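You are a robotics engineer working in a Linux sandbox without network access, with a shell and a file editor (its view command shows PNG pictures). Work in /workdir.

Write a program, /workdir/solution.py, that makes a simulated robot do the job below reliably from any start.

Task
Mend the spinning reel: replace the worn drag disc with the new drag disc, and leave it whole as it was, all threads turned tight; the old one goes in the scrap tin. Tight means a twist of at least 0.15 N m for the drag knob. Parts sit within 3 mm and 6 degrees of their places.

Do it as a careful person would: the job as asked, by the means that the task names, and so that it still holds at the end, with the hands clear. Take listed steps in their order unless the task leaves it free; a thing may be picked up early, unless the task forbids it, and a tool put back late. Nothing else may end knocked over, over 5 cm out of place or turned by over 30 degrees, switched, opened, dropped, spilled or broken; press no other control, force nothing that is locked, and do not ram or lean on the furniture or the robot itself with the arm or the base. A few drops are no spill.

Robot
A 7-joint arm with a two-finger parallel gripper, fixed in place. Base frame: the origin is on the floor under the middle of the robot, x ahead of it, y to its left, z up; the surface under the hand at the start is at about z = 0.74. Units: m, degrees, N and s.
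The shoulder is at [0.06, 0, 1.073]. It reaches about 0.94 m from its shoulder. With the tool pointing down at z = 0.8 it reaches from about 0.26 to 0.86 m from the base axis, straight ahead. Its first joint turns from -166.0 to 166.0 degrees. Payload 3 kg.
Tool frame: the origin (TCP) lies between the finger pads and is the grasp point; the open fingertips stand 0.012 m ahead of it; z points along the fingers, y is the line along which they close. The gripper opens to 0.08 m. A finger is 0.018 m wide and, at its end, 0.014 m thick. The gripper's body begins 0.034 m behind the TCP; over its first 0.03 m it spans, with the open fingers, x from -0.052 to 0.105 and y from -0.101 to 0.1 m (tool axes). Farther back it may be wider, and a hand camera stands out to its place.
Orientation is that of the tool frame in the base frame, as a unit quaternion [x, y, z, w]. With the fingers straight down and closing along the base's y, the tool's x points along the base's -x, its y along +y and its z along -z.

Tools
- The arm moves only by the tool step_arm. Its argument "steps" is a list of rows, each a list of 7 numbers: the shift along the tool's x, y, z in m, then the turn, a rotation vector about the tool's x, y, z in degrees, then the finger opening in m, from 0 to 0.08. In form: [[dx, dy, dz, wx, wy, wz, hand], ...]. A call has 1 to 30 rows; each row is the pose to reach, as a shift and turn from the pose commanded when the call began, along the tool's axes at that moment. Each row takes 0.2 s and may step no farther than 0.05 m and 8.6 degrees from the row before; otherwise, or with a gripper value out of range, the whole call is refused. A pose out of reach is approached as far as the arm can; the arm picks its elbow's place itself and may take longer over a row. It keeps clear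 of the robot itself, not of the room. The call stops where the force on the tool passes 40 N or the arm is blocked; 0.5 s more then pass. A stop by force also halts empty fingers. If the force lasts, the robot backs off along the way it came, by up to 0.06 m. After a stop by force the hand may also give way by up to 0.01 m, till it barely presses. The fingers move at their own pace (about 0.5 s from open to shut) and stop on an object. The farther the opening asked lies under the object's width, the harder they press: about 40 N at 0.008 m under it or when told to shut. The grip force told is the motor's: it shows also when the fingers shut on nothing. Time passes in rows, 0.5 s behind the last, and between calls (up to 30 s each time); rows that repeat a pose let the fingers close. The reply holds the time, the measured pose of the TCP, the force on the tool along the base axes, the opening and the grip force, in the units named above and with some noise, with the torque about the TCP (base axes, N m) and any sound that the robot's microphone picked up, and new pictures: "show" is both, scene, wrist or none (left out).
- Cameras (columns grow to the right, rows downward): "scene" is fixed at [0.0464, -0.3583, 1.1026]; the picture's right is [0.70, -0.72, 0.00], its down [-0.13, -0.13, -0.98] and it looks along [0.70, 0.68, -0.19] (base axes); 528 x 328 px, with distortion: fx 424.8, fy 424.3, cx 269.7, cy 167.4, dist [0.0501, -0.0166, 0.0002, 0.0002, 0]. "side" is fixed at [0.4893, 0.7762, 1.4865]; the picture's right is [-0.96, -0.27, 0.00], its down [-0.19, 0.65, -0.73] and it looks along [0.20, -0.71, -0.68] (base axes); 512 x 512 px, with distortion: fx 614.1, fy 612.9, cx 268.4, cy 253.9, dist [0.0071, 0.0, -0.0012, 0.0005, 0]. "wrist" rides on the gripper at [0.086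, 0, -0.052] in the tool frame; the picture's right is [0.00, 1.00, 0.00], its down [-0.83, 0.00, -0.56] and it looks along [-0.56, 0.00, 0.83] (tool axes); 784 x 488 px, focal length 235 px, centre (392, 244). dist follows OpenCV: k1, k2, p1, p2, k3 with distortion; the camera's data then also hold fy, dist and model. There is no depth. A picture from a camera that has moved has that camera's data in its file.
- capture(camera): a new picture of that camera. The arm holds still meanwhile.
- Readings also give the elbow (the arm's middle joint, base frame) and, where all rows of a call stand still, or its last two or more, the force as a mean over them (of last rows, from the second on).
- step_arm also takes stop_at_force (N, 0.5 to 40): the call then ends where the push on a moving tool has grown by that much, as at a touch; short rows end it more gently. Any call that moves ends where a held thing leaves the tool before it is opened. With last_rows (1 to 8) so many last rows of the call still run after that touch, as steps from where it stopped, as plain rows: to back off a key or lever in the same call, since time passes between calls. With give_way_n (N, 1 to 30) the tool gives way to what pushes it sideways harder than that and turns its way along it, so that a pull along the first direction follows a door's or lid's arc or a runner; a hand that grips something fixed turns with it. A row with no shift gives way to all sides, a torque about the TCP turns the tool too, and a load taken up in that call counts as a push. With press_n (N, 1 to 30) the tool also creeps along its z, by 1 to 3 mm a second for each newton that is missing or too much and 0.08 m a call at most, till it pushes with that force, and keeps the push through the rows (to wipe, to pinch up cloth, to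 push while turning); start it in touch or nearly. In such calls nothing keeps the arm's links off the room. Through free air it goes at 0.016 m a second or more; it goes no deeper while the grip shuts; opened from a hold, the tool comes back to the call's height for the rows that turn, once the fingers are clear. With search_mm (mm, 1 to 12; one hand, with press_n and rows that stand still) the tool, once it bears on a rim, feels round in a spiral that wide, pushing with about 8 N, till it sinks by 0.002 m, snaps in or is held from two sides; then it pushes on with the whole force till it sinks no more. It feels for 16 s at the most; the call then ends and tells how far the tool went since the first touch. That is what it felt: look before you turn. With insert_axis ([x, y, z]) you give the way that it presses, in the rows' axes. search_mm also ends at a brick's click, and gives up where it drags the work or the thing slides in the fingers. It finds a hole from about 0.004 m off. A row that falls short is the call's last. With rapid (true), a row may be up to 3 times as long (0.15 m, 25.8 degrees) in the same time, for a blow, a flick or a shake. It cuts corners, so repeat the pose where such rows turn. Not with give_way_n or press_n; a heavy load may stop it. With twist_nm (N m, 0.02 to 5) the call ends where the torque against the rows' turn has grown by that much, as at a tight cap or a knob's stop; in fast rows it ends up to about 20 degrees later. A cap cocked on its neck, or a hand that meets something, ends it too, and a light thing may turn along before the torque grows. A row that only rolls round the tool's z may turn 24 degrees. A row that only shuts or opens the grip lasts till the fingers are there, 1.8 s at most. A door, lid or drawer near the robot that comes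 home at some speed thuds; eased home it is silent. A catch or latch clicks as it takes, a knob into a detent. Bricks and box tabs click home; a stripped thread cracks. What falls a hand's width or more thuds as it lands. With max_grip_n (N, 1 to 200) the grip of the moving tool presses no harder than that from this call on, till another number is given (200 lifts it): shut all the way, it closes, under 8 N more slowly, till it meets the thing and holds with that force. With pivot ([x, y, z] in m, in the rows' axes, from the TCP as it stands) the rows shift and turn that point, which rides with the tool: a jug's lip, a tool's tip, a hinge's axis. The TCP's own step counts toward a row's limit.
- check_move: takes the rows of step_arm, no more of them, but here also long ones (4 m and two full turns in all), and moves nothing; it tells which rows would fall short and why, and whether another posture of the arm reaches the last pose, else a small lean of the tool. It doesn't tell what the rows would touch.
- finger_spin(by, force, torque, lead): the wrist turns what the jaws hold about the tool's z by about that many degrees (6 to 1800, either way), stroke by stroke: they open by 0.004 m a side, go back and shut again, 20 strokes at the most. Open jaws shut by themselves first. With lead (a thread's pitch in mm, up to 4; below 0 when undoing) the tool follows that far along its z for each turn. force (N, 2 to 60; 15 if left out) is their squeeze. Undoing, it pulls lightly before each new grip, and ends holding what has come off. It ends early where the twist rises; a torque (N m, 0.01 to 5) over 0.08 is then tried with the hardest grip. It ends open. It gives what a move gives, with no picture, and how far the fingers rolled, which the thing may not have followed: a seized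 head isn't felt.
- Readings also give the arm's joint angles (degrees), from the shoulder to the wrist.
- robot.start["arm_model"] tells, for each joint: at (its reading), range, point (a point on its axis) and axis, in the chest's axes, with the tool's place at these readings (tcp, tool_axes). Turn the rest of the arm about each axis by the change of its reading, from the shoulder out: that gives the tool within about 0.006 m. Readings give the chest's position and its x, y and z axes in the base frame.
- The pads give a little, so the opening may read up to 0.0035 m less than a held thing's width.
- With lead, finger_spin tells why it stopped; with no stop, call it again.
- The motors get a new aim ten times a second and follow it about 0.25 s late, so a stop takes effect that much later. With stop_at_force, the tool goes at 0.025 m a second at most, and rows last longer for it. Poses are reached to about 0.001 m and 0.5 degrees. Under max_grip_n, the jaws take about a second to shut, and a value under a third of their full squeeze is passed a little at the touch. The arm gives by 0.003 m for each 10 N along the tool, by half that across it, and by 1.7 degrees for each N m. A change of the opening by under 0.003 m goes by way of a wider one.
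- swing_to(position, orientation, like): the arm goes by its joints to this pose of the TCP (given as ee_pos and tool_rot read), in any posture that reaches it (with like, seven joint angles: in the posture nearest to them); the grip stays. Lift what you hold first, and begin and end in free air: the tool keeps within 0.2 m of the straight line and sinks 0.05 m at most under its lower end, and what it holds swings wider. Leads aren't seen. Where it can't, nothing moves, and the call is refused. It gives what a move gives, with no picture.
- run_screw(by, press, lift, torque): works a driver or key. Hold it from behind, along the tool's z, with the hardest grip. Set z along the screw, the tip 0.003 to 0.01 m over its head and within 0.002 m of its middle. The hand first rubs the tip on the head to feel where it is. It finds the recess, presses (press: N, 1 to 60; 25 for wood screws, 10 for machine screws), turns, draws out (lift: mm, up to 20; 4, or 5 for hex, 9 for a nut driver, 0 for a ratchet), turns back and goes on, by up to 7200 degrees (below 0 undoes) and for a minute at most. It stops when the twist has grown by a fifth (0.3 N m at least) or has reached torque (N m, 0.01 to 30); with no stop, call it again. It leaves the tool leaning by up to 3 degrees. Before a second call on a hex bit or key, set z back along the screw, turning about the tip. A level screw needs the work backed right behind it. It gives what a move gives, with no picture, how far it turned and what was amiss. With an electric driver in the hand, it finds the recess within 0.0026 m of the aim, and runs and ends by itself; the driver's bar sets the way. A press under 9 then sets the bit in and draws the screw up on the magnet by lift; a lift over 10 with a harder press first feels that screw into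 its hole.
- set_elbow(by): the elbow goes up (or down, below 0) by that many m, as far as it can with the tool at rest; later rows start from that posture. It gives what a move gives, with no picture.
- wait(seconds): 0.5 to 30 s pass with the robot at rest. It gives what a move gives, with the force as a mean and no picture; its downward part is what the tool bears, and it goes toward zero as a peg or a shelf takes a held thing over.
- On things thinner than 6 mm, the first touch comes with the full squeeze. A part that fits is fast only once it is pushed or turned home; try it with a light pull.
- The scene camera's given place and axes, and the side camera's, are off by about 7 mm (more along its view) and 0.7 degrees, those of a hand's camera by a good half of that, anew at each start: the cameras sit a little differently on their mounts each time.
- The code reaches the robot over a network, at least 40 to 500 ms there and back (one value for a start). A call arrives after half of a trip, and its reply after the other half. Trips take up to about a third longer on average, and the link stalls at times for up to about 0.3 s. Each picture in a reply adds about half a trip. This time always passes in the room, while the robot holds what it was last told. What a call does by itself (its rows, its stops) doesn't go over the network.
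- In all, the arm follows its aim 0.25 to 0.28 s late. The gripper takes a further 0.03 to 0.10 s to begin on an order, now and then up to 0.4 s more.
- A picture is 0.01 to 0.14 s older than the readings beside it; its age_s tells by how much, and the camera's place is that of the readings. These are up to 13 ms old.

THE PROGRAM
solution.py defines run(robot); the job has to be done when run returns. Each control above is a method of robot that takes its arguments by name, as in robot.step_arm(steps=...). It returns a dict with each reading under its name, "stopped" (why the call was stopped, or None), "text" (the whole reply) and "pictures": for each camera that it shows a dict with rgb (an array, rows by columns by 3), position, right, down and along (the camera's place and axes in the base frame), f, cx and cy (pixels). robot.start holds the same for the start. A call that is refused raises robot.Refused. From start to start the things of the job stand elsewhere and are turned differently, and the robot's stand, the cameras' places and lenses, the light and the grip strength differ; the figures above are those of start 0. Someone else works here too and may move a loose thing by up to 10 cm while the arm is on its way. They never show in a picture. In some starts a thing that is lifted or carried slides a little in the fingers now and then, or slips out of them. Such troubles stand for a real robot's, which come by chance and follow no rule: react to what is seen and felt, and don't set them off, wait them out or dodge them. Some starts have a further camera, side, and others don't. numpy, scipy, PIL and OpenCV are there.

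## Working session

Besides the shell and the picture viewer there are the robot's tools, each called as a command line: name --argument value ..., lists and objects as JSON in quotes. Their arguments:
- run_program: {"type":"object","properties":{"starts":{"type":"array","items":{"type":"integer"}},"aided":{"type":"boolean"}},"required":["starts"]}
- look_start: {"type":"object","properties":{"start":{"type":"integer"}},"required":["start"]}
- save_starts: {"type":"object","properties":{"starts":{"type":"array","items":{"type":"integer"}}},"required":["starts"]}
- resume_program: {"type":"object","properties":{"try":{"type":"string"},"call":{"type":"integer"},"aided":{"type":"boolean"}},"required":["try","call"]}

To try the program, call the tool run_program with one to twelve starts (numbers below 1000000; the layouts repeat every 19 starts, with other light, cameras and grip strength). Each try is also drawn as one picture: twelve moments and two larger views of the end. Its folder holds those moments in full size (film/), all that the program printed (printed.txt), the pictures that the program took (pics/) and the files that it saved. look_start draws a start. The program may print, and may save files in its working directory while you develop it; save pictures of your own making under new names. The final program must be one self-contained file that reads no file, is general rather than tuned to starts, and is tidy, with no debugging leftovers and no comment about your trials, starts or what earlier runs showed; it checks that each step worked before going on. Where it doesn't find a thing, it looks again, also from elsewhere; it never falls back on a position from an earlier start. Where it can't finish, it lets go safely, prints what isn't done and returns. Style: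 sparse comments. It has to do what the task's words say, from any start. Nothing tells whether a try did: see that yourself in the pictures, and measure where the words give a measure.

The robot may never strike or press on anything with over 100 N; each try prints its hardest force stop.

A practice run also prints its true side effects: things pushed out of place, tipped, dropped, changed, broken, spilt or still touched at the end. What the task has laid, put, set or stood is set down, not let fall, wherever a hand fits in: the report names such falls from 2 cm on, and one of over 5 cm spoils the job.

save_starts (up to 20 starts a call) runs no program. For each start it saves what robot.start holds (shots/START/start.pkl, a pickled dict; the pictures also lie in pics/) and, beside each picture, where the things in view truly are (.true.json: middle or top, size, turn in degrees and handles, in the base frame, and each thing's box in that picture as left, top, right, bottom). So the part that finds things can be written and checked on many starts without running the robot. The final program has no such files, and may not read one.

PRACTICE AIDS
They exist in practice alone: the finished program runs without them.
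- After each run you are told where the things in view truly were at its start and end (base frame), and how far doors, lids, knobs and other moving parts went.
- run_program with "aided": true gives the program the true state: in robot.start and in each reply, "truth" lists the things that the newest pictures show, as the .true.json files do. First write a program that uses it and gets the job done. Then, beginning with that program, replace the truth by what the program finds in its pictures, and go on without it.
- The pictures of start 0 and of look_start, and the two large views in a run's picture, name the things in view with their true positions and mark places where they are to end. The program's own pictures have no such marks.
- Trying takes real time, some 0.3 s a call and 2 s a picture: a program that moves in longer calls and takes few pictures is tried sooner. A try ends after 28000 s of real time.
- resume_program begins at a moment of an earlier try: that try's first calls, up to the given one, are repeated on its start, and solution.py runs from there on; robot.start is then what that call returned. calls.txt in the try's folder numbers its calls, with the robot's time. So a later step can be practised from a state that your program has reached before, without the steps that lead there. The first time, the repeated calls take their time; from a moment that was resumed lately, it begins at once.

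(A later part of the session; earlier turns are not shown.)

View /tmp/wrist_0.png

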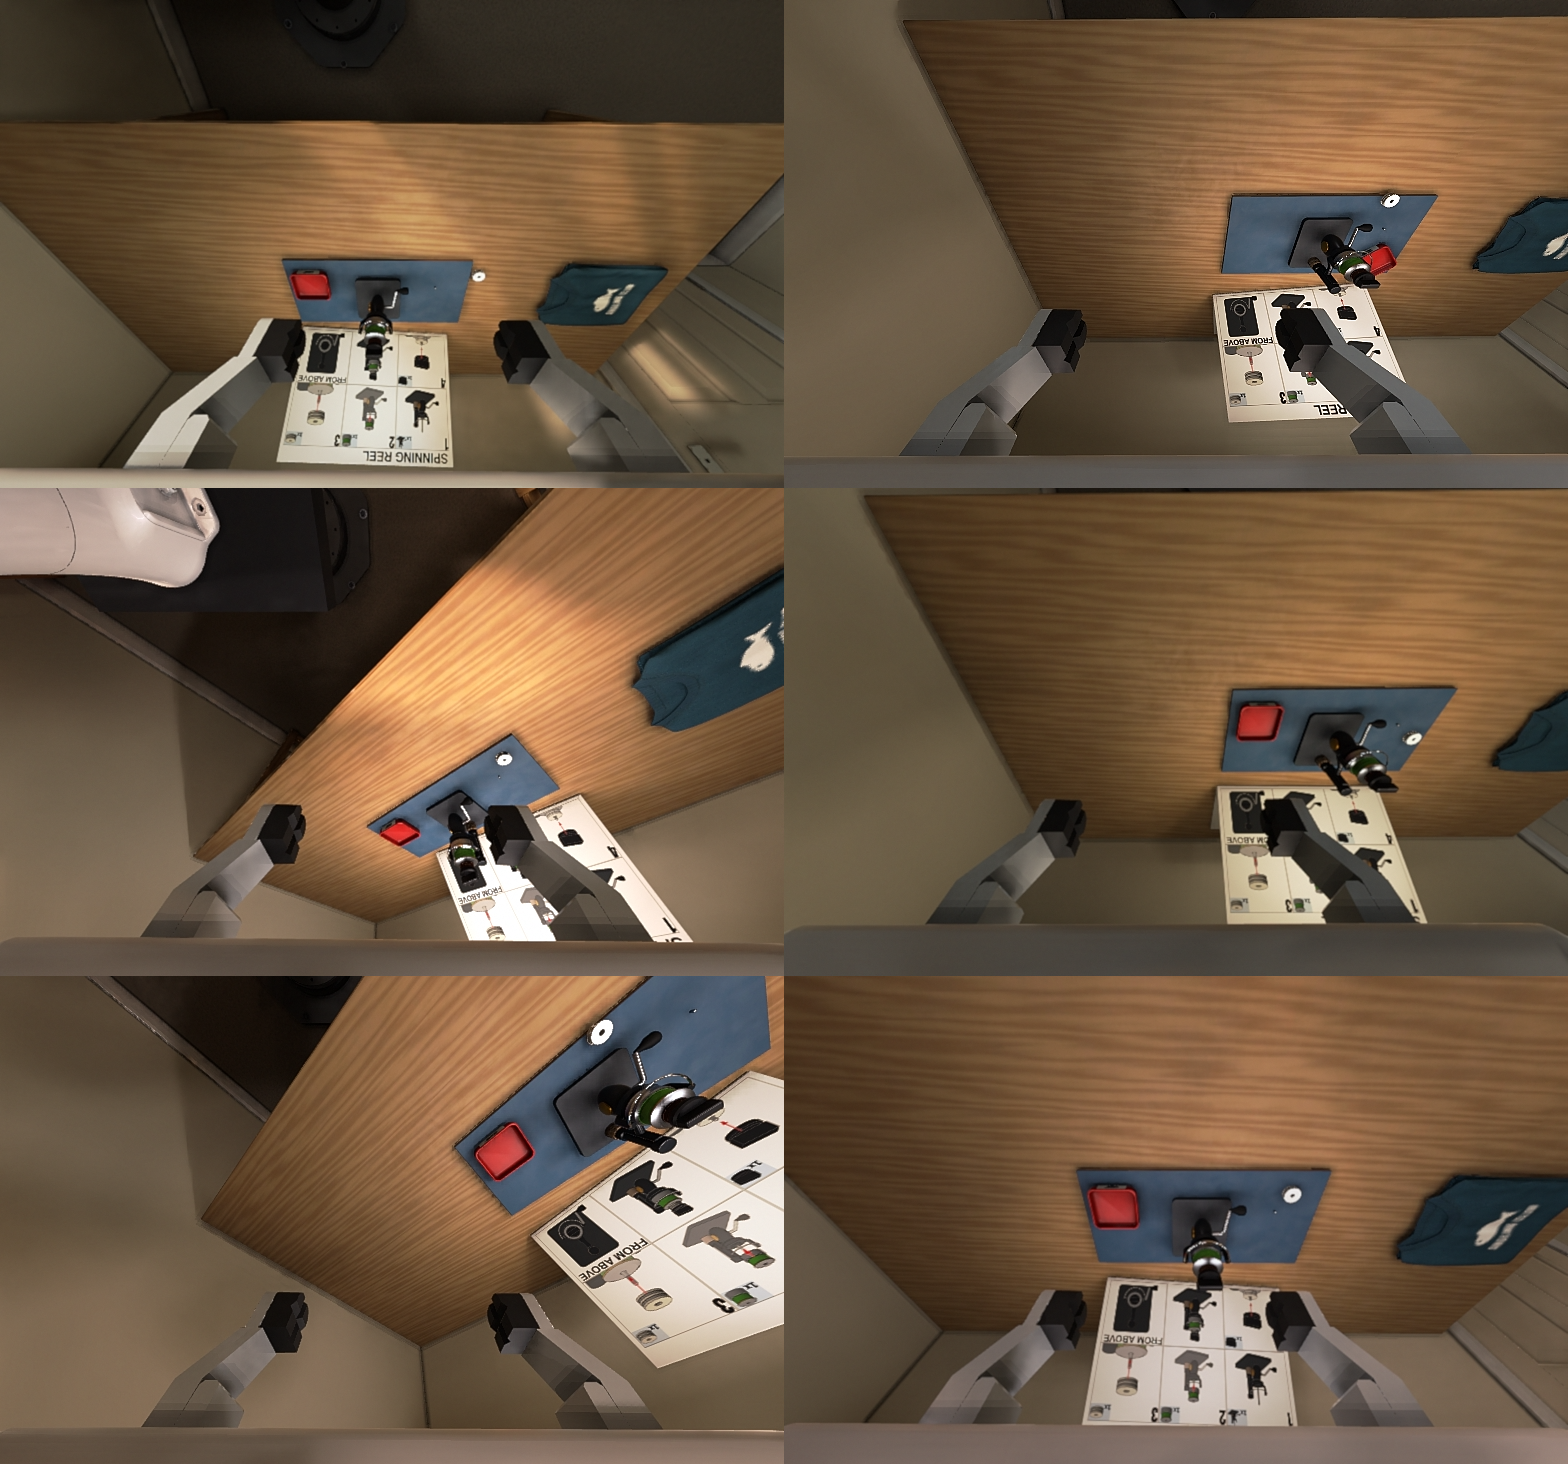

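View /tmp/side_0.png

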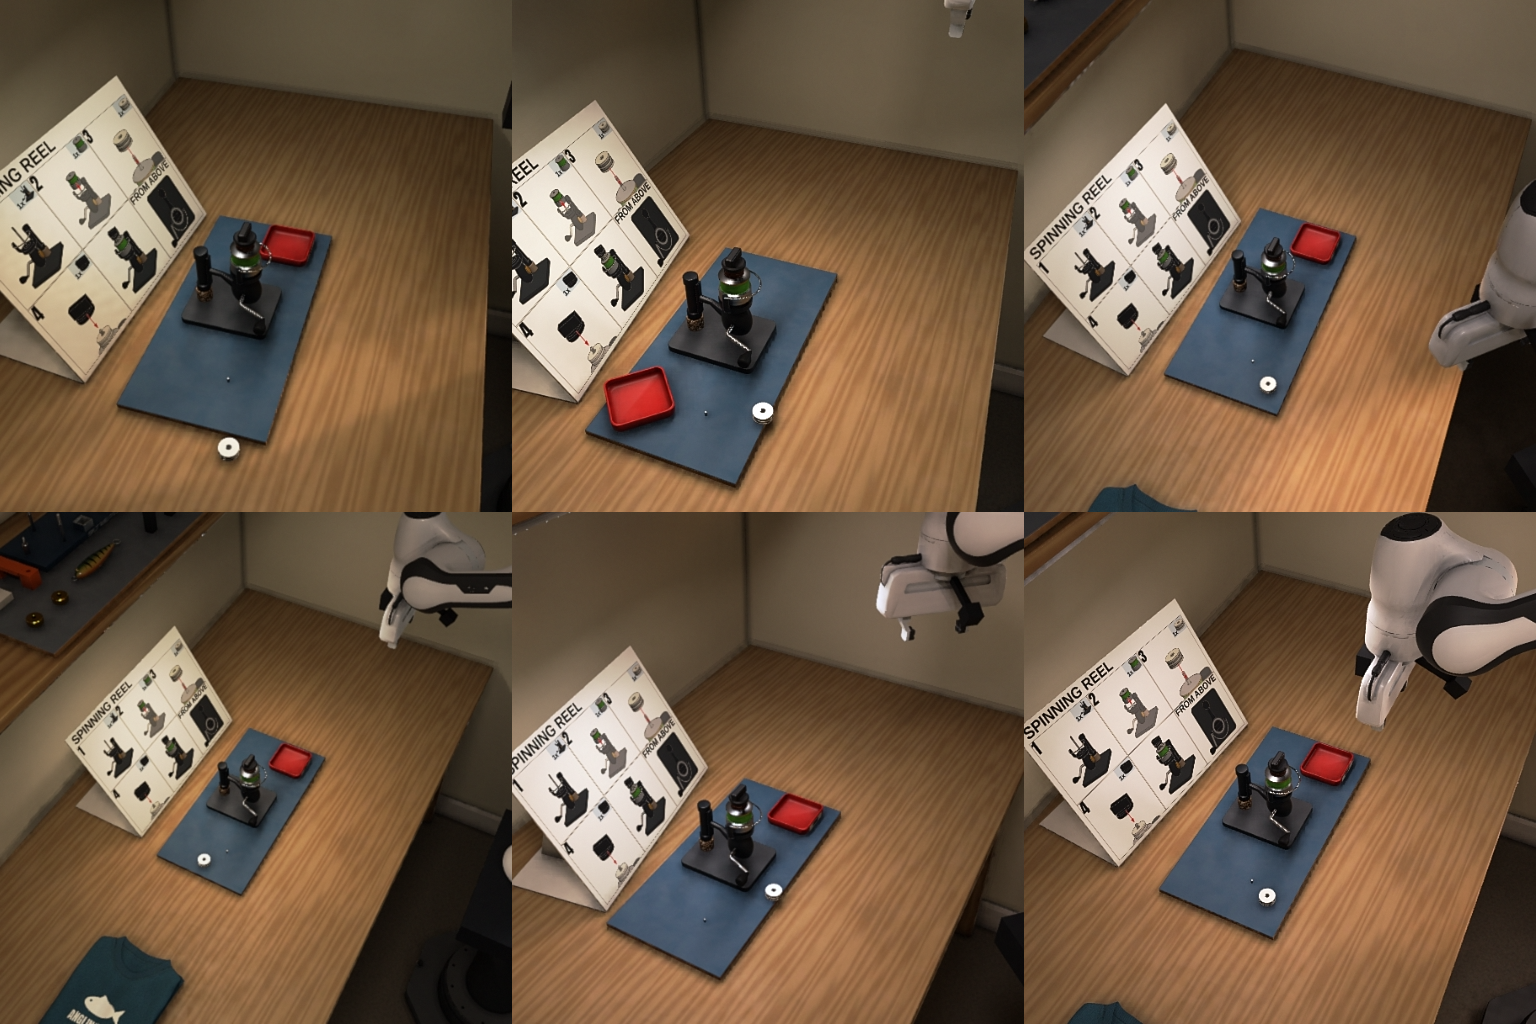

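View /tmp/scene_0.png

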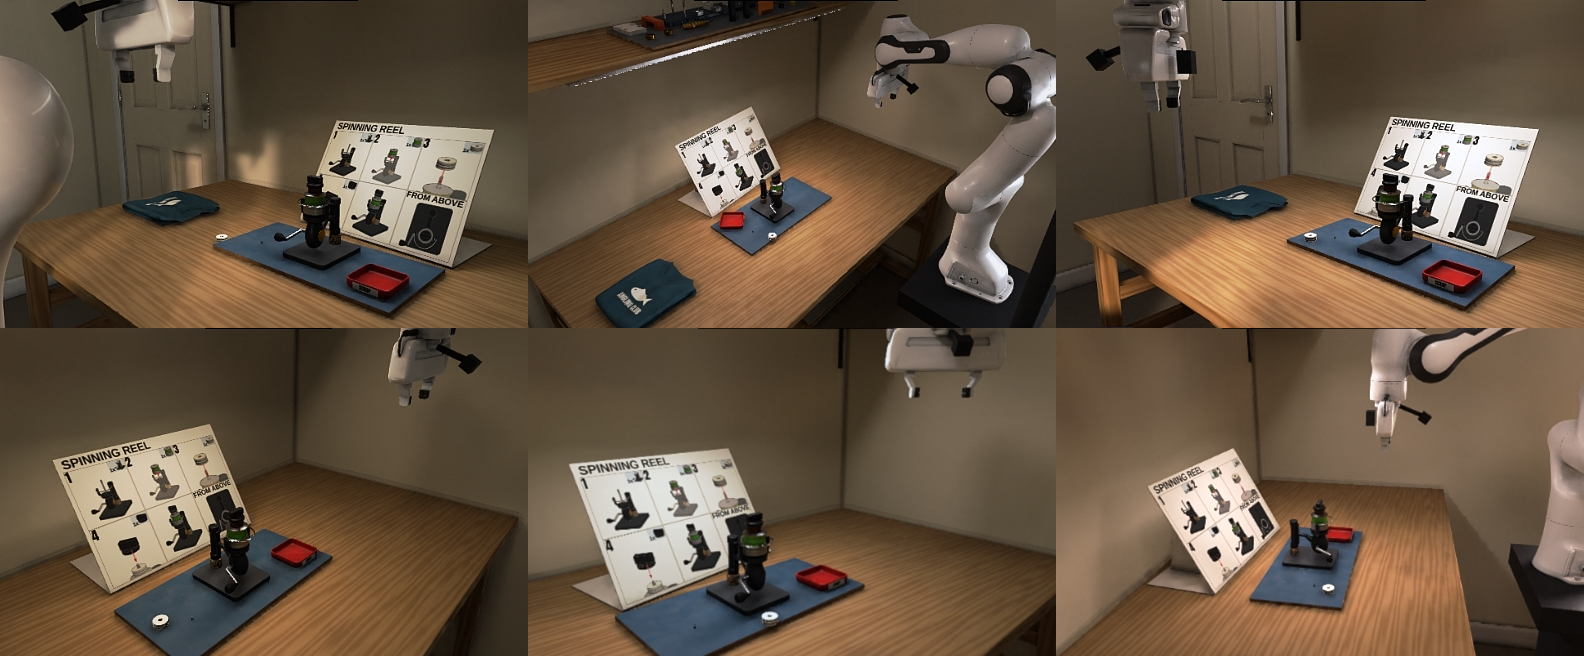

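View /tmp/side_6.png

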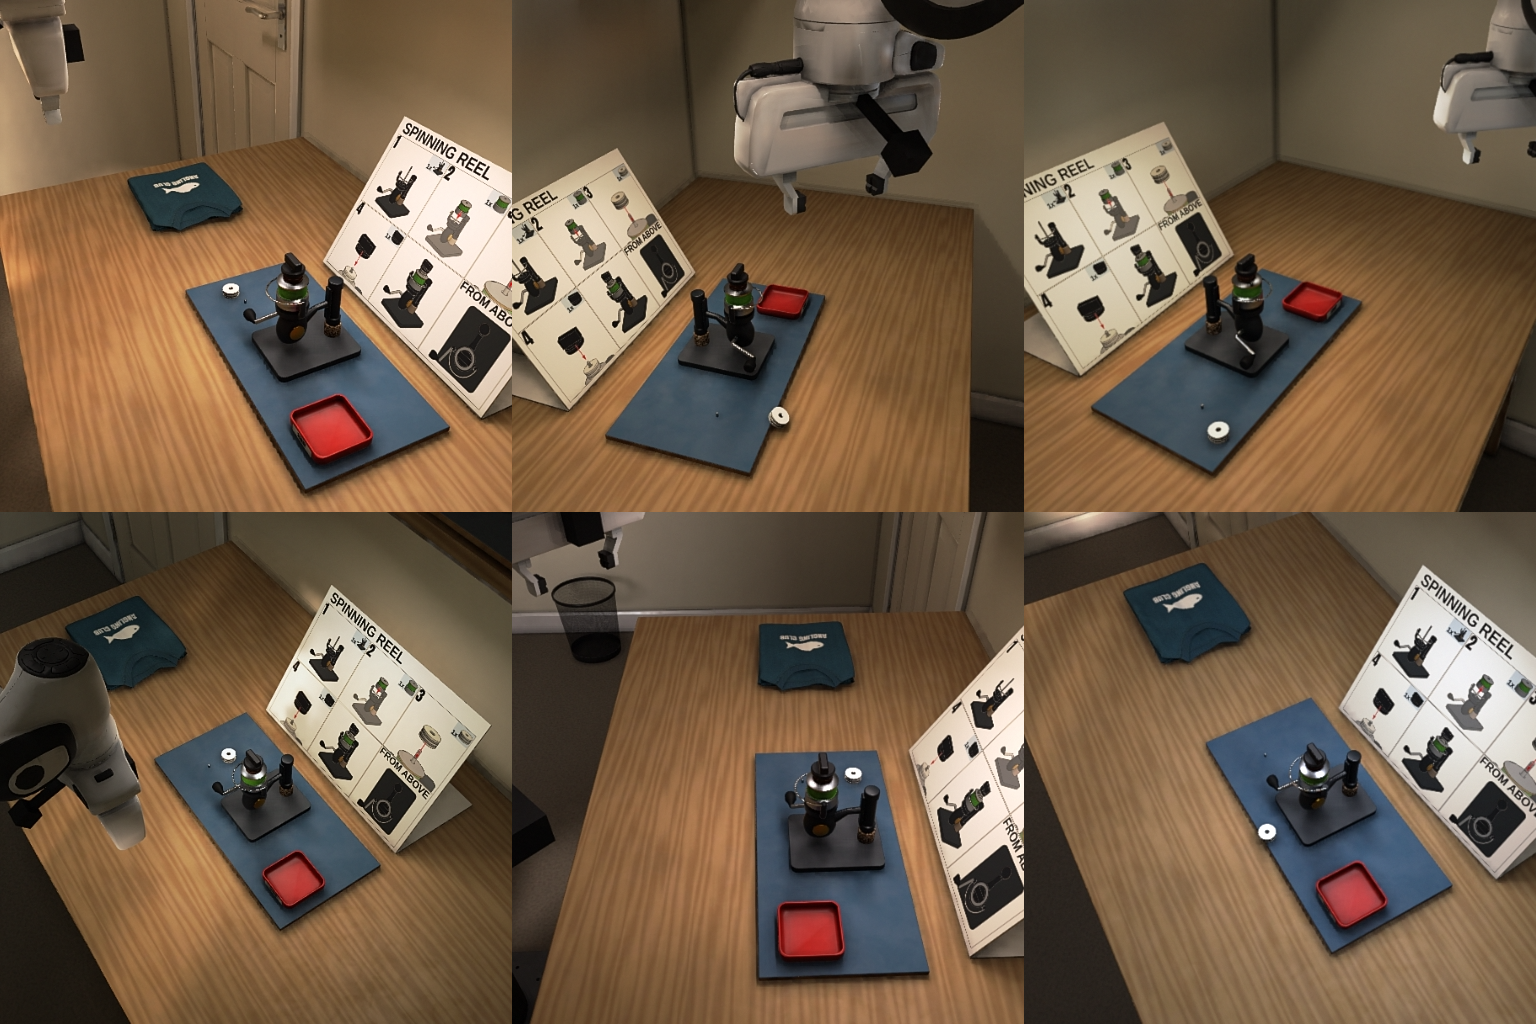

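View /tmp/side_12.png

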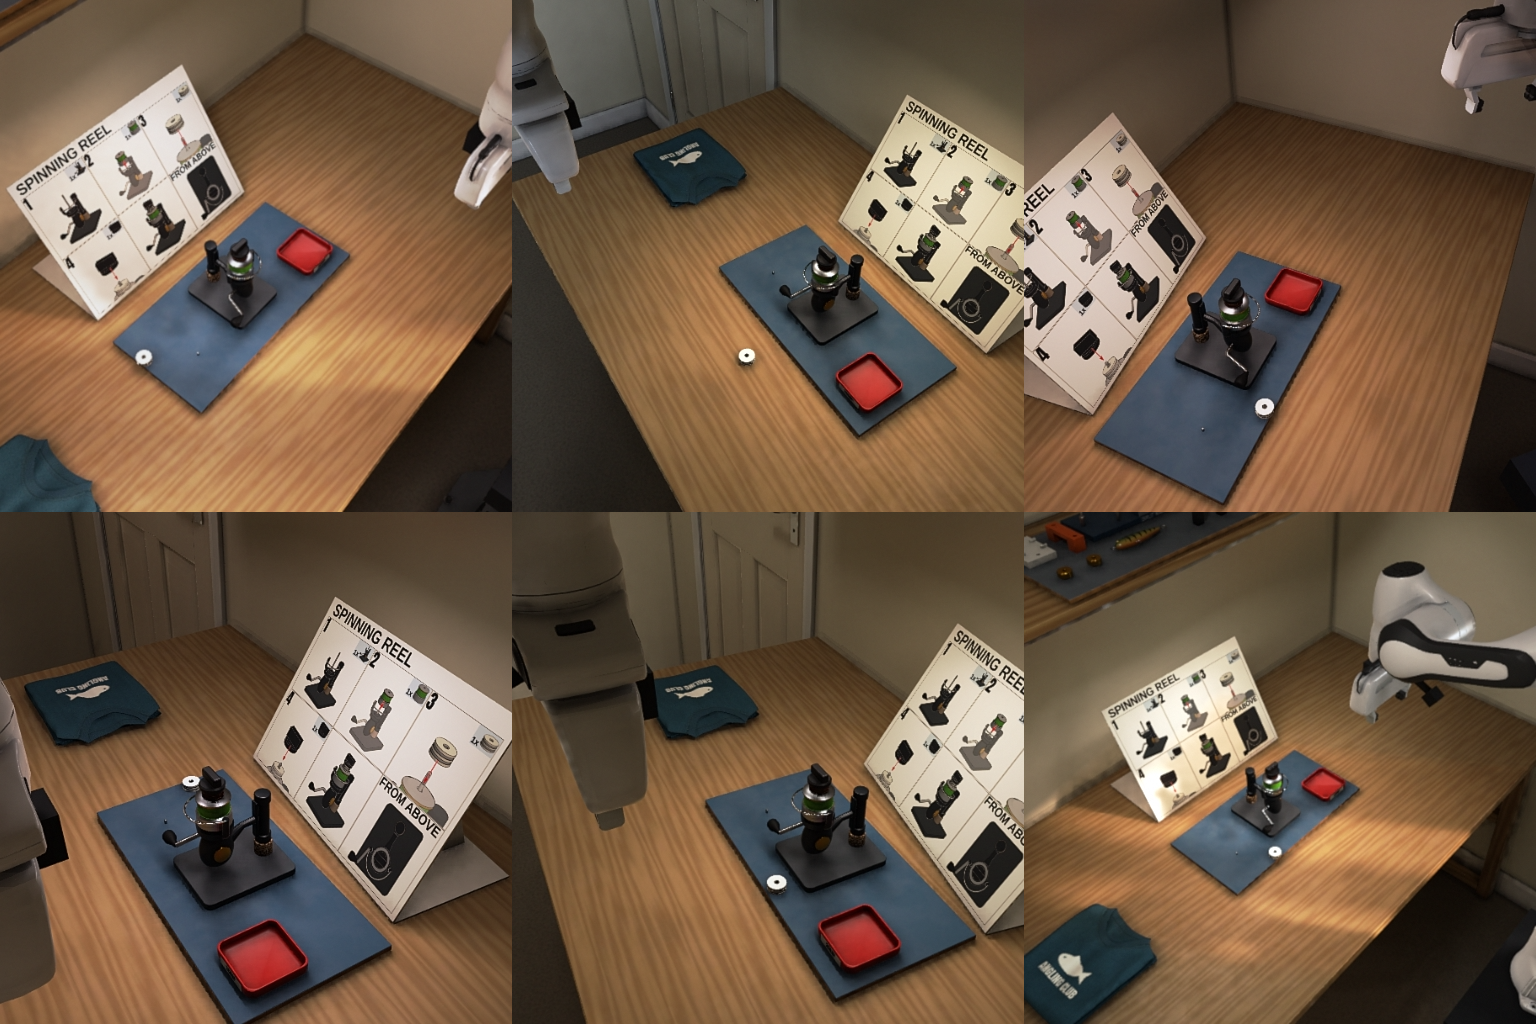

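```bash
mkdir -p /workdir/dev; cd /workdir/dev; cat > lib0.py <<'EOF'
import numpy as np, cv2, pickle
from scipy.spatial.transform import Rotation as Rot

def unit(v):
    v=np.asarray(v,float); return v/np.linalg.norm(v)
def down(yaw, pitch=0.0, roll=0.0):
    """yaw: heading of the camera's view (deg); pitch>0 leans the fingers along the heading"""
    return (Rot.from_euler('z',yaw,degrees=True)*Rot.from_euler('y',-pitch,degrees=True)*Rot.from_euler('x',roll,degrees=True)*Rot.from_quat([0,1,0,0])).as_matrix()
class Arm:
    def __init__(s,robot):
        s.r=robot; s.take(robot.start); s.grip=0.08; s.log=[]
    def take(s,d):
        s.last=d; s.p=np.array(d['ee_pos'],float); s.R=Rot.from_quat(d['tool_rot']).as_matrix(); return d
    def rows(s,p,R,grip,step,turn):
        d=s.R.T@(np.asarray(p)-s.p); w=Rot.from_matrix(s.R.T@R).as_rotvec(degrees=True)
        n=max(1,int(np.ceil(max(np.linalg.norm(d)/step,np.linalg.norm(w)/turn))))
        return [[*(d*k/n),*(w*k/n),grip] for k in range(1,n+1)]
    def go(s,p,R=None,grip=None,step=0.04,turn=8,hold=1,**kw):
        R=s.R if R is None else R
        if grip is not None: s.grip=grip
        while True:
            rows=s.rows(p,R,s.grip,step,turn)
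            last=len(rows)+hold<=30
            rows=rows+[rows[-1]]*hold if last else rows[:26]
            d=s.take(s.r.step_arm(steps=[[float(x) for x in r] for r in rows],**kw))
            if last or d['stopped']: return d
    def jaws(s,g,n=3,**kw):
        s.grip=g
        return s.take(s.r.step_arm(steps=[[0,0,0,0,0,0,g]]*n,**kw))
    def snap(s,tag='',cam='wrist'):
        d=s.r.capture(camera=cam); pic=d['pictures'][cam]
        s.log.append(dict(tag=tag,pic=pic,p=s.p,R=s.R,gap=s.last['finger_gap'],truth=d.get('truth')))
        return pic
    def dump(s):
        pickle.dump(s.log,open('log.pkl','wb'))
def truth(d):
    t=d['truth']
    return {x['name']:x for x in t}
EOF
cat > e1.py <<'EOF'
def run(robot):
    a=Arm(robot)
    print(robot.start['truth'])
    T=truth(robot.start)
    k=np.array(T['drag knob']['centre']); h=T['drag knob']['yaw']+90
    fw=np.array([np.cos(np.radians(h)),np.sin(np.radians(h)),0]); lf=np.cross([0,0,1],fw); up=np.array([0,0,1.])
    d=a.go(k+up*0.12-fw*0.03,down(h)); print(d['text']); a.snap('high')
    print(a.r.capture(camera='wrist').keys())
    d=a.go(k+up*0.035,down(h)); print(d['text']); a.snap('near')
    d=a.go(k+up*0.035,down(h+60)); a.snap('near60')
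    d=a.go(k+up*0.035,down(h-60)); a.snap('near-60')
    d=a.go(k+up*0.08+fw*0.09,down(h,20)); print(d['text']); a.snap('card')
    d=a.go(k+up*0.06+fw*0.09+lf*0.1,down(h,20)); a.snap('card')
    d=a.go(k+up*0.06+fw*0.09-lf*0.1,down(h,20)); a.snap('card')
    d=a.go(k+up*0.08-fw*0.05,down(h))
    d=a.go(k-fw*0.045+up*0.015,down(h,35)); print(d['text']); a.snap('side')
    n=np.array(T['new drag disc']['centre'])
    d=a.go(k+up*0.08-fw*0.05,down(h))
    d=a.go([n[0],n[1],1.0],down(h))
    d=a.go(n+up*0.03,down(h)); a.snap('disc')
    d=a.go(n+up*0.02+fw*0.05,down(h)); a.snap('disc')
    d=a.go([n[0],n[1],1.0],down(h))
    a.dump()
EOF
cat lib0.py e1.py > ../solution.py
```

```text
(no output)
```

run_program --starts '[6]' --aided true

```text
start 6: the program ran to its end; ended at 34 s after 25 calls; force stops 0; side effects: none; picture: runs/002_start6/film.png
truly, at the start (base frame, m): reel spool middle [0.705, 0.05, 0.869], turned -90.0 degrees; new drag disc middle [0.678, 0.224, 0.756], turned -144.0 degrees; drag knob middle [0.705, 0.05, 0.913], turned -90.0 degrees; worn drag disc middle [0.705, 0.05, 0.896], turned -90.0 degrees; scrap tin top [0.68, -0.11, 0.754], turned -90.0 degrees
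truly, at the end (base frame, m): reel spool middle [0.705, 0.05, 0.869], turned -90.0 degrees; new drag disc middle [0.678, 0.224, 0.756], turned -144.0 degrees; drag knob middle [0.705, 0.05, 0.913], turned -90.0 degrees; worn drag disc middle [0.705, 0.05, 0.896], turned -90.0 degrees; scrap tin top [0.68, -0.11, 0.754], turned -90.0 degrees; spinning reel middle [0.728, 0.059, 0.83], turned -90.0 degrees; reel board middle [0.72, 0.05, 0.748], turned -90.0 degrees; spinning reel leaflet middle [0.973, 0.038, 0.873], turned -89.0 degrees; scrap tin middle [0.68, -0.11, 0.759], turned -90.0 degrees
[{'name': 'reel spool', 'centre': [0.705, 0.05, 0.869], 'size': [0.047, 0.045, 0.041], 'yaw': -90.0, 'tilt': 0, 'foot_top_z': [0.849, 0.89]}, {'name': 'new drag disc', 'centre': [0.678, 0.224, 0.756], 'size': [0.028, 0.027, 0.012], 'yaw': -144.0, 'tilt': 0, 'foot_top_z': [0.75, 0.762]}, {'name': 'drag knob', 'centre': [0.705, 0.05, 0.913], 'size': [0.034, 0.032, 0.022], 'yaw': -90.0, 'tilt': 0, 'foot_top_z': [0.902, 0.924]}, {'name': 'worn drag disc', 'centre': [0.705, 0.05, 0.896], 'size': [0.028, 0.027, 0.012], 'yaw': -90.0, 'tilt': 0, 'foot_top_z': [0.89, 0.902]}, {'name': 'scrap tin', 'top': [0.68, -0.11, 0.754], 'size': [0.079, 0.079], 'yaw': -90.0}]
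time: 2.5
ee_pos: [0.6752, 0.0498, 1.0321]
tool_rot: [0.0, 1.0, 0.0, -0.001]
force: [0.4, -0.1, 0.3]
wrist_torque: [0.01, 0.01, 0.01]
finger_gap: 0.08
grip_force: 0.0
joint angles: [15.3, 14.1, -11.6, 106.2, 3.3, 60.1, 2.4]
elbow: [0.2151, 0.0253, 1.3599]
joints allow a turn about the tool's z of: [120.0, -210.0]
chest position: [0.0001, -0.0001, 1.073]
chest axes: [[1.0, -0.0001, 0.0], [0.0001, 1.0, 0.0], [0.0, 0.0, 1.0]]
dict_keys(['stopped', 'text', 'taken', 'truth', 'pictures'])
time: 4.6
ee_pos: [0.705, 0.0504, 0.9486]
tool_rot: [0.0, 1.0, 0.0, 0.0]
force: [0.1, 0.2, 0.4]
wrist_torque: [-0.01, 0.01, 0.02]
finger_gap: 0.08
grip_force: 0.0
joint angles: [13.9, 24.7, -10.5, 103.5, 5.5, 52.2, 1.0]
elbow: [0.2612, 0.034, 1.325]
joints allow a turn about the tool's z of: [140.0, -220.0]
chest position: [0.0, -0.0001, 1.073]
chest axes: [[1.0, 0.0, 0.0], [0.0, 1.0, 0.0], [0.0, 0.0, 1.0]]
time: 14.8
ee_pos: [0.7963, 0.0489, 0.9931]
tool_rot: [0.0, 0.985, 0.001, 0.172]
force: [-0.2, -0.6, 0.5]
wrist_torque: [0.03, 0.0, -0.02]
finger_gap: 0.08
grip_force: 0.0
joint angles: [12.1, 28.8, -9.2, 96.6, 5.1, 35.2, 1.1]
elbow: [0.2839, 0.0322, 1.3082]
joints allow a turn about the tool's z of: [140.0, -240.0]
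chest position: [0.0, -0.0001, 1.073]
chest axes: [[1.0, 0.0, 0.0], [0.0, 1.0, 0.0], [0.0, 0.0, 1.0]]
time: 23.5
ee_pos: [0.659, 0.0512, 0.9274]
tool_rot: [0.002, 0.954, 0.003, 0.299]
force: [0.0, 0.3, -0.1]
wrist_torque: [0.0, -0.02, 0.03]
finger_gap: 0.08
grip_force: 0.1
joint angles: [18.5, 16.3, -14.3, 137.6, -5.6, -8.1, 12.1]
elbow: [0.2213, 0.0306, 1.3568]
joints allow a turn about the tool's z of: [180.0, -280.0]
chest position: [0.0, -0.0001, 1.073]
chest axes: [[1.0, 0.0, 0.0], [0.0, 1.0, 0.0], [0.0, 0.0, 1.0]]
```

```bash
cd /workdir; ls runs/002_start6 runs/002_start6/pics; cat runs/002_start6/calls.txt | cut -c1-150 | head -8; cat > dev/mont.py <<'EOF'
import sys,cv2,numpy as np
# usage: mont.py out ncols scale crop(x0,y0,x1,y1|-) files...
out,nc,sc,crop=sys.argv[1:5]; nc=int(nc); sc=float(sc)
ims=[]
for f in sys.argv[5:]:
    im=cv2.imread(f)
    if crop!='-':
        x0,y0,x1,y1=map(int,crop.split(',')); im=im[y0:y1,x0:x1]
    im=cv2.resize(im,None,fx=sc,fy=sc,interpolation=cv2.INTER_CUBIC if sc>1 else cv2.INTER_AREA)
    ims.append(im)
h=max(i.shape[0] for i in ims); w=max(i.shape[1] for i in ims)
M=np.zeros((h*((len(ims)+nc-1)//nc),w*nc,3),np.uint8)
for j,i in enumerate(ims): M[h*(j//nc):h*(j//nc)+i.shape[0],w*(j%nc):w*(j%nc)+i.shape[1]]=i
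cv2.imwrite(out,M)
EOF
python3 dev/mont.py /tmp/a.png 2 1 - $(ls runs/002_start6/pics/*wrist.png | tail -10 | head -8)
```

```text
runs/002_start6:
calls.txt
film
film.png
log.pkl
pics
printed.txt
solution.py

runs/002_start6/pics:
000_scene.json
000_scene.png
000_side.json
000_side.png
000_wrist.json
000_wrist.png
002_wrist.json
002_wrist.png
003_wrist.json
003_wrist.png
005_wrist.json
005_wrist.png
008_wrist.json
008_wrist.png
010_wrist.json
010_wrist.png
013_wrist.json
013_wrist.png
015_wrist.json
015_wrist.png
017_wrist.json
017_wrist.png
021_wrist.json
021_wrist.png
026_wrist.json
026_wrist.png
028_wrist.json
028_wrist.png
1 2.5 s step_arm
2 2.7 s capture
3 3.0 s capture
4 4.6 s step_arm
5 4.8 s capture
6 7.5 s step_arm
7 7.7 s capture
8 11.9 s step_arm
```

View /tmp/a.png

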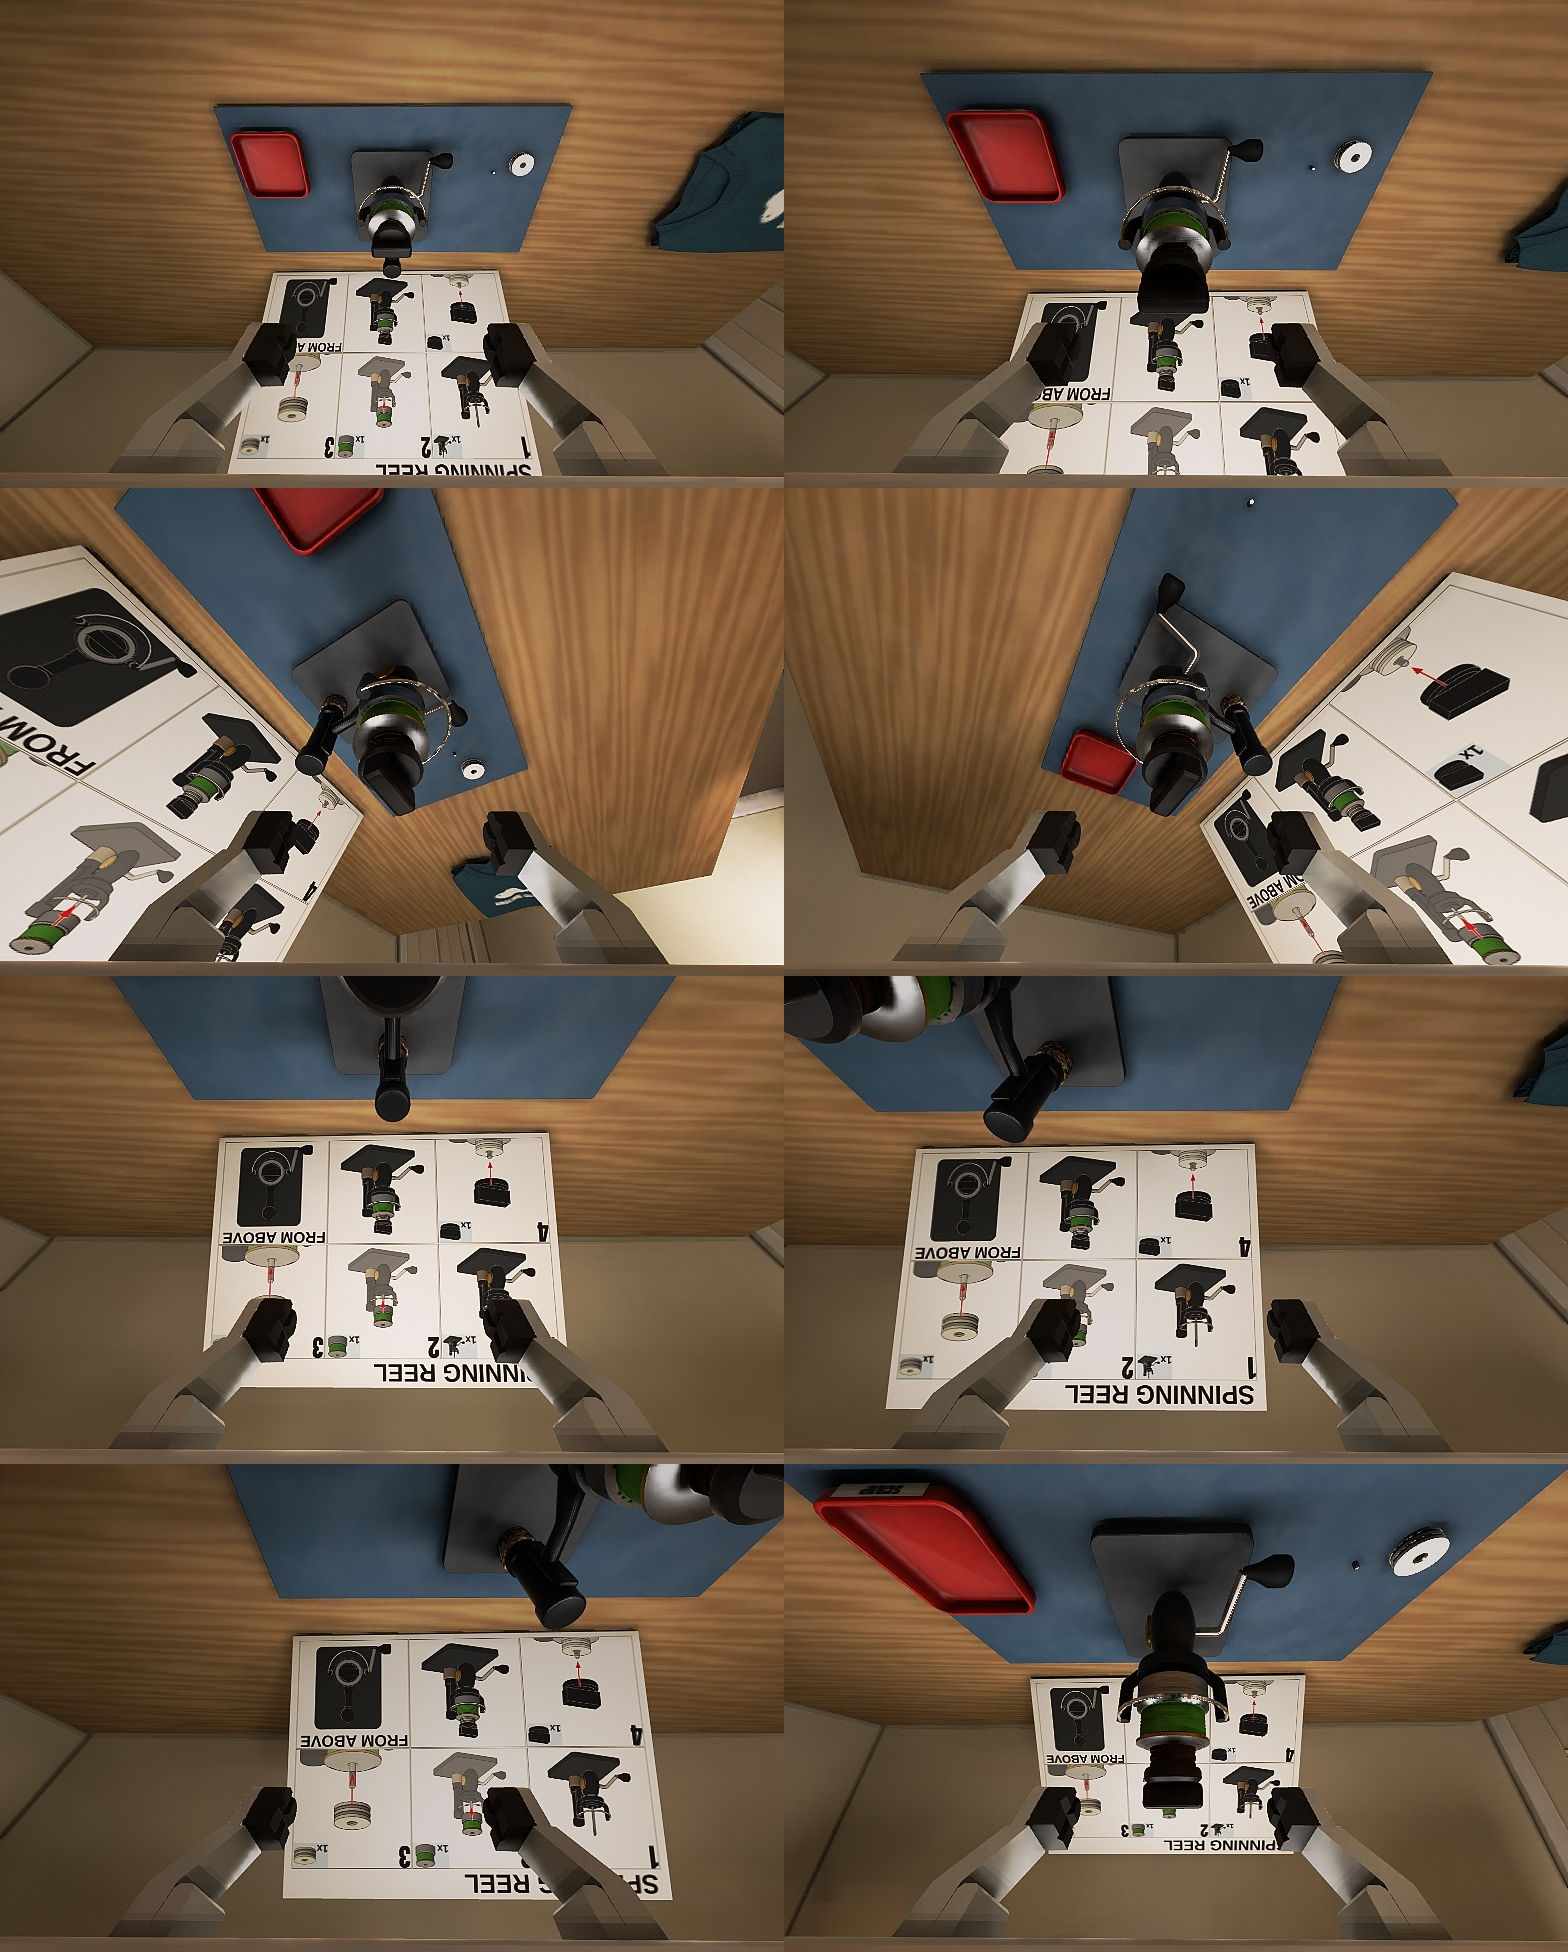

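```bash
cd /workdir; cat > /tmp/z.py <<'EOF'
import cv2,numpy as np
P='runs/002_start6/pics/'
def c(f,x0,y0,w,h,g=0.55,S=400):
    im=cv2.imread(P+f+'_wrist.png')[y0:y0+h,x0:x0+w]
    im=(255*(im/255.)**g).astype(np.uint8)
    return cv2.resize(im,(S,S),interpolation=cv2.INTER_CUBIC)
A=[c('021',320,230,135,135),c('005',315,175,150,150),c('008',315,185,150,150),c('010',315,185,150,150),c('017',290,270,110,110,1),c('010',570,130,170,170,.8),c('026',330,220,130,130),c('028',330,100,130,130)]
cv2.imwrite('/tmp/a.png',np.vstack([np.hstack(A[:4]),np.hstack(A[4:])]))
EOF
python3 /tmp/z.py
```

```text
(no output)
```

View /tmp/a.png

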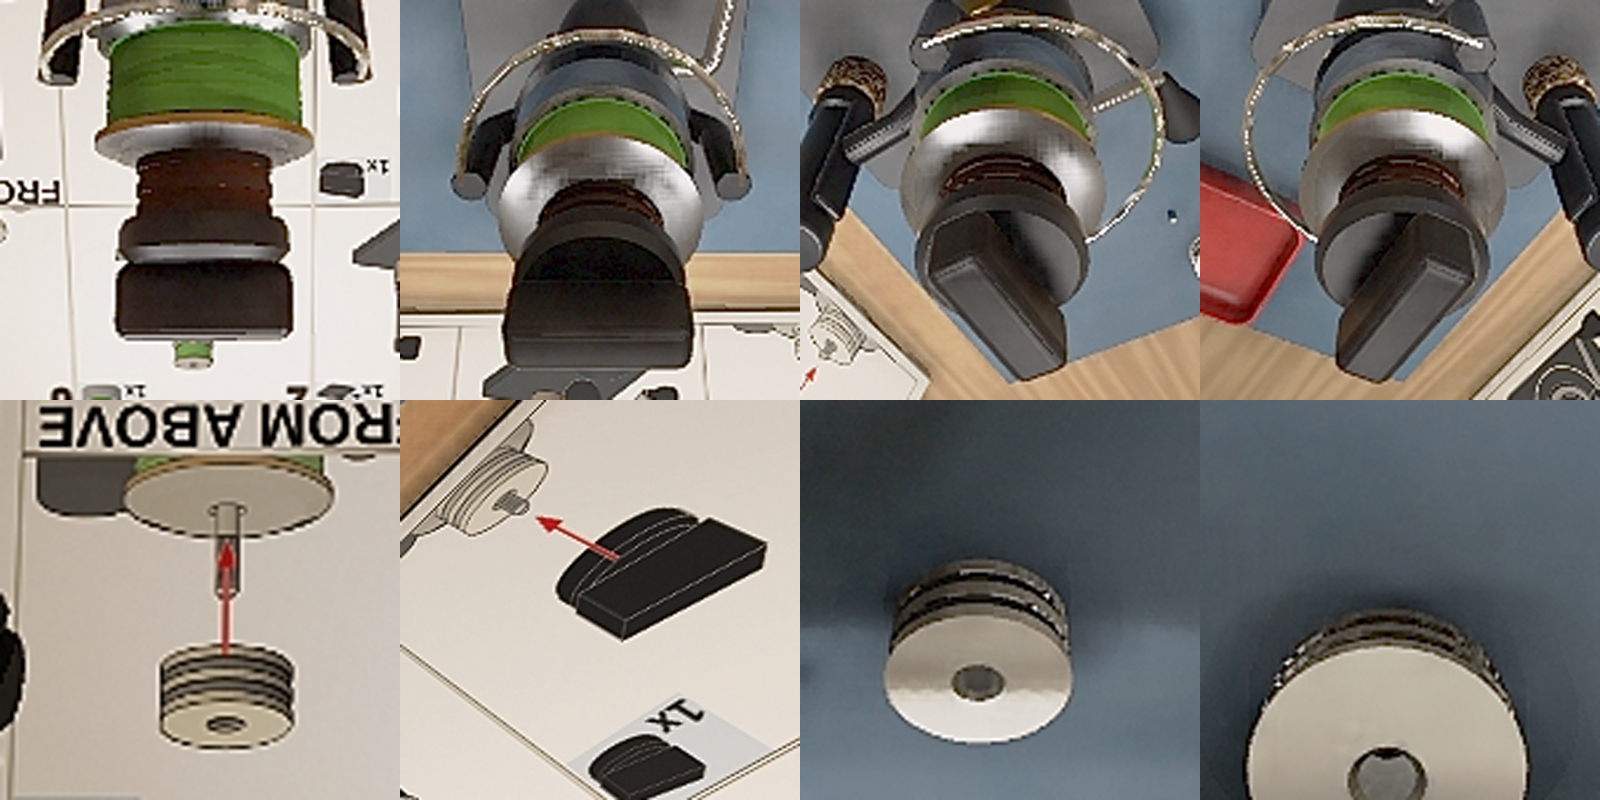

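```bash
cd /workdir/dev; cat > e2.py <<'EOF'
def brief(tag,d):
    print(tag,d['time'],d['ee_pos'],'yaw %.1f'%yaw_of(Rot.from_quat(d['tool_rot']).as_matrix()),'F',d['force'],'T',d['wrist_torque'],'gap',d['finger_gap'],d['grip_force'],d['stopped'] or '', {k:v for k,v in d.items() if 'sound' in k or 'hear' in k or 'mean' in k})
def yaw_of(R): return np.degrees(np.arctan2(-R[1,0],-R[0,0]))
def kn(a,name='drag knob'):
    a.snap(); t={x['name']:x for x in a.log[-1]['truth']}.get(name); print('   ',t and (t['centre'],t['yaw'],t['tilt'],t['foot_top_z']))
def run(robot):
    a=Arm(robot)
    T=truth(robot.start)
    k=np.array(T['drag knob']['centre']); h=T['drag knob']['yaw']+90
    fw=np.array([np.cos(np.radians(h)),np.sin(np.radians(h)),0]); lf=np.cross([0,0,1],fw); up=np.array([0,0,1.])
    a.go(k+up*0.06,down(h-90),grip=0.05)
    g=k+up*0.0105
    for i in range(12):
        a.go(g,down(h-90),grip=0.05,turn=8); a.go(g,down(h-90),hold=2)
        d=a.jaws(0,4); brief('shut',d)
        if i==0:
            print(d['text'])
            for j in range(6):
                d=a.take(robot.step_arm(steps=[[0,0,0,0,0,-3,0]]*3)); brief('  t',d)
            d=a.take(robot.step_arm(steps=[[0,0,0,0,0,-18*j,0] for j in range(1,10)]+[[0,0,0,0,0,-162,0]]*2))
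        else:
            d=a.take(robot.step_arm(steps=[[0,0,0,0,0,-18*j,0] for j in range(1,11)]+[[0,0,0,0,0,-180,0]]*2))
        brief('turned',d); kn(a)
        d=a.take(robot.step_arm(steps=[[0,0,-0.002,0,0,0,0]]*4)); brief(' pull',d)
        if abs(d['force'][2])<1.0:
            print(d['text']); break
        d=a.take(robot.step_arm(steps=[[0,0,0.002,0,0,0,0]]*2))
        d=a.jaws(0.05,3)
        d=a.take(robot.step_arm(steps=[[0,0,0,0,0,22.5*j,0.05] for j in range(1,9)]))
        a.snap(); t={x['name']:x for x in a.log[-1]['truth']}['drag knob']; g[2]=t['centre'][2]+0.0105
    a.go(a.p+up*0.03,step=0.005); kn(a)
    a.dump()
EOF
cat lib0.py e2.py > ../solution.py
```

```text
(no output)
```

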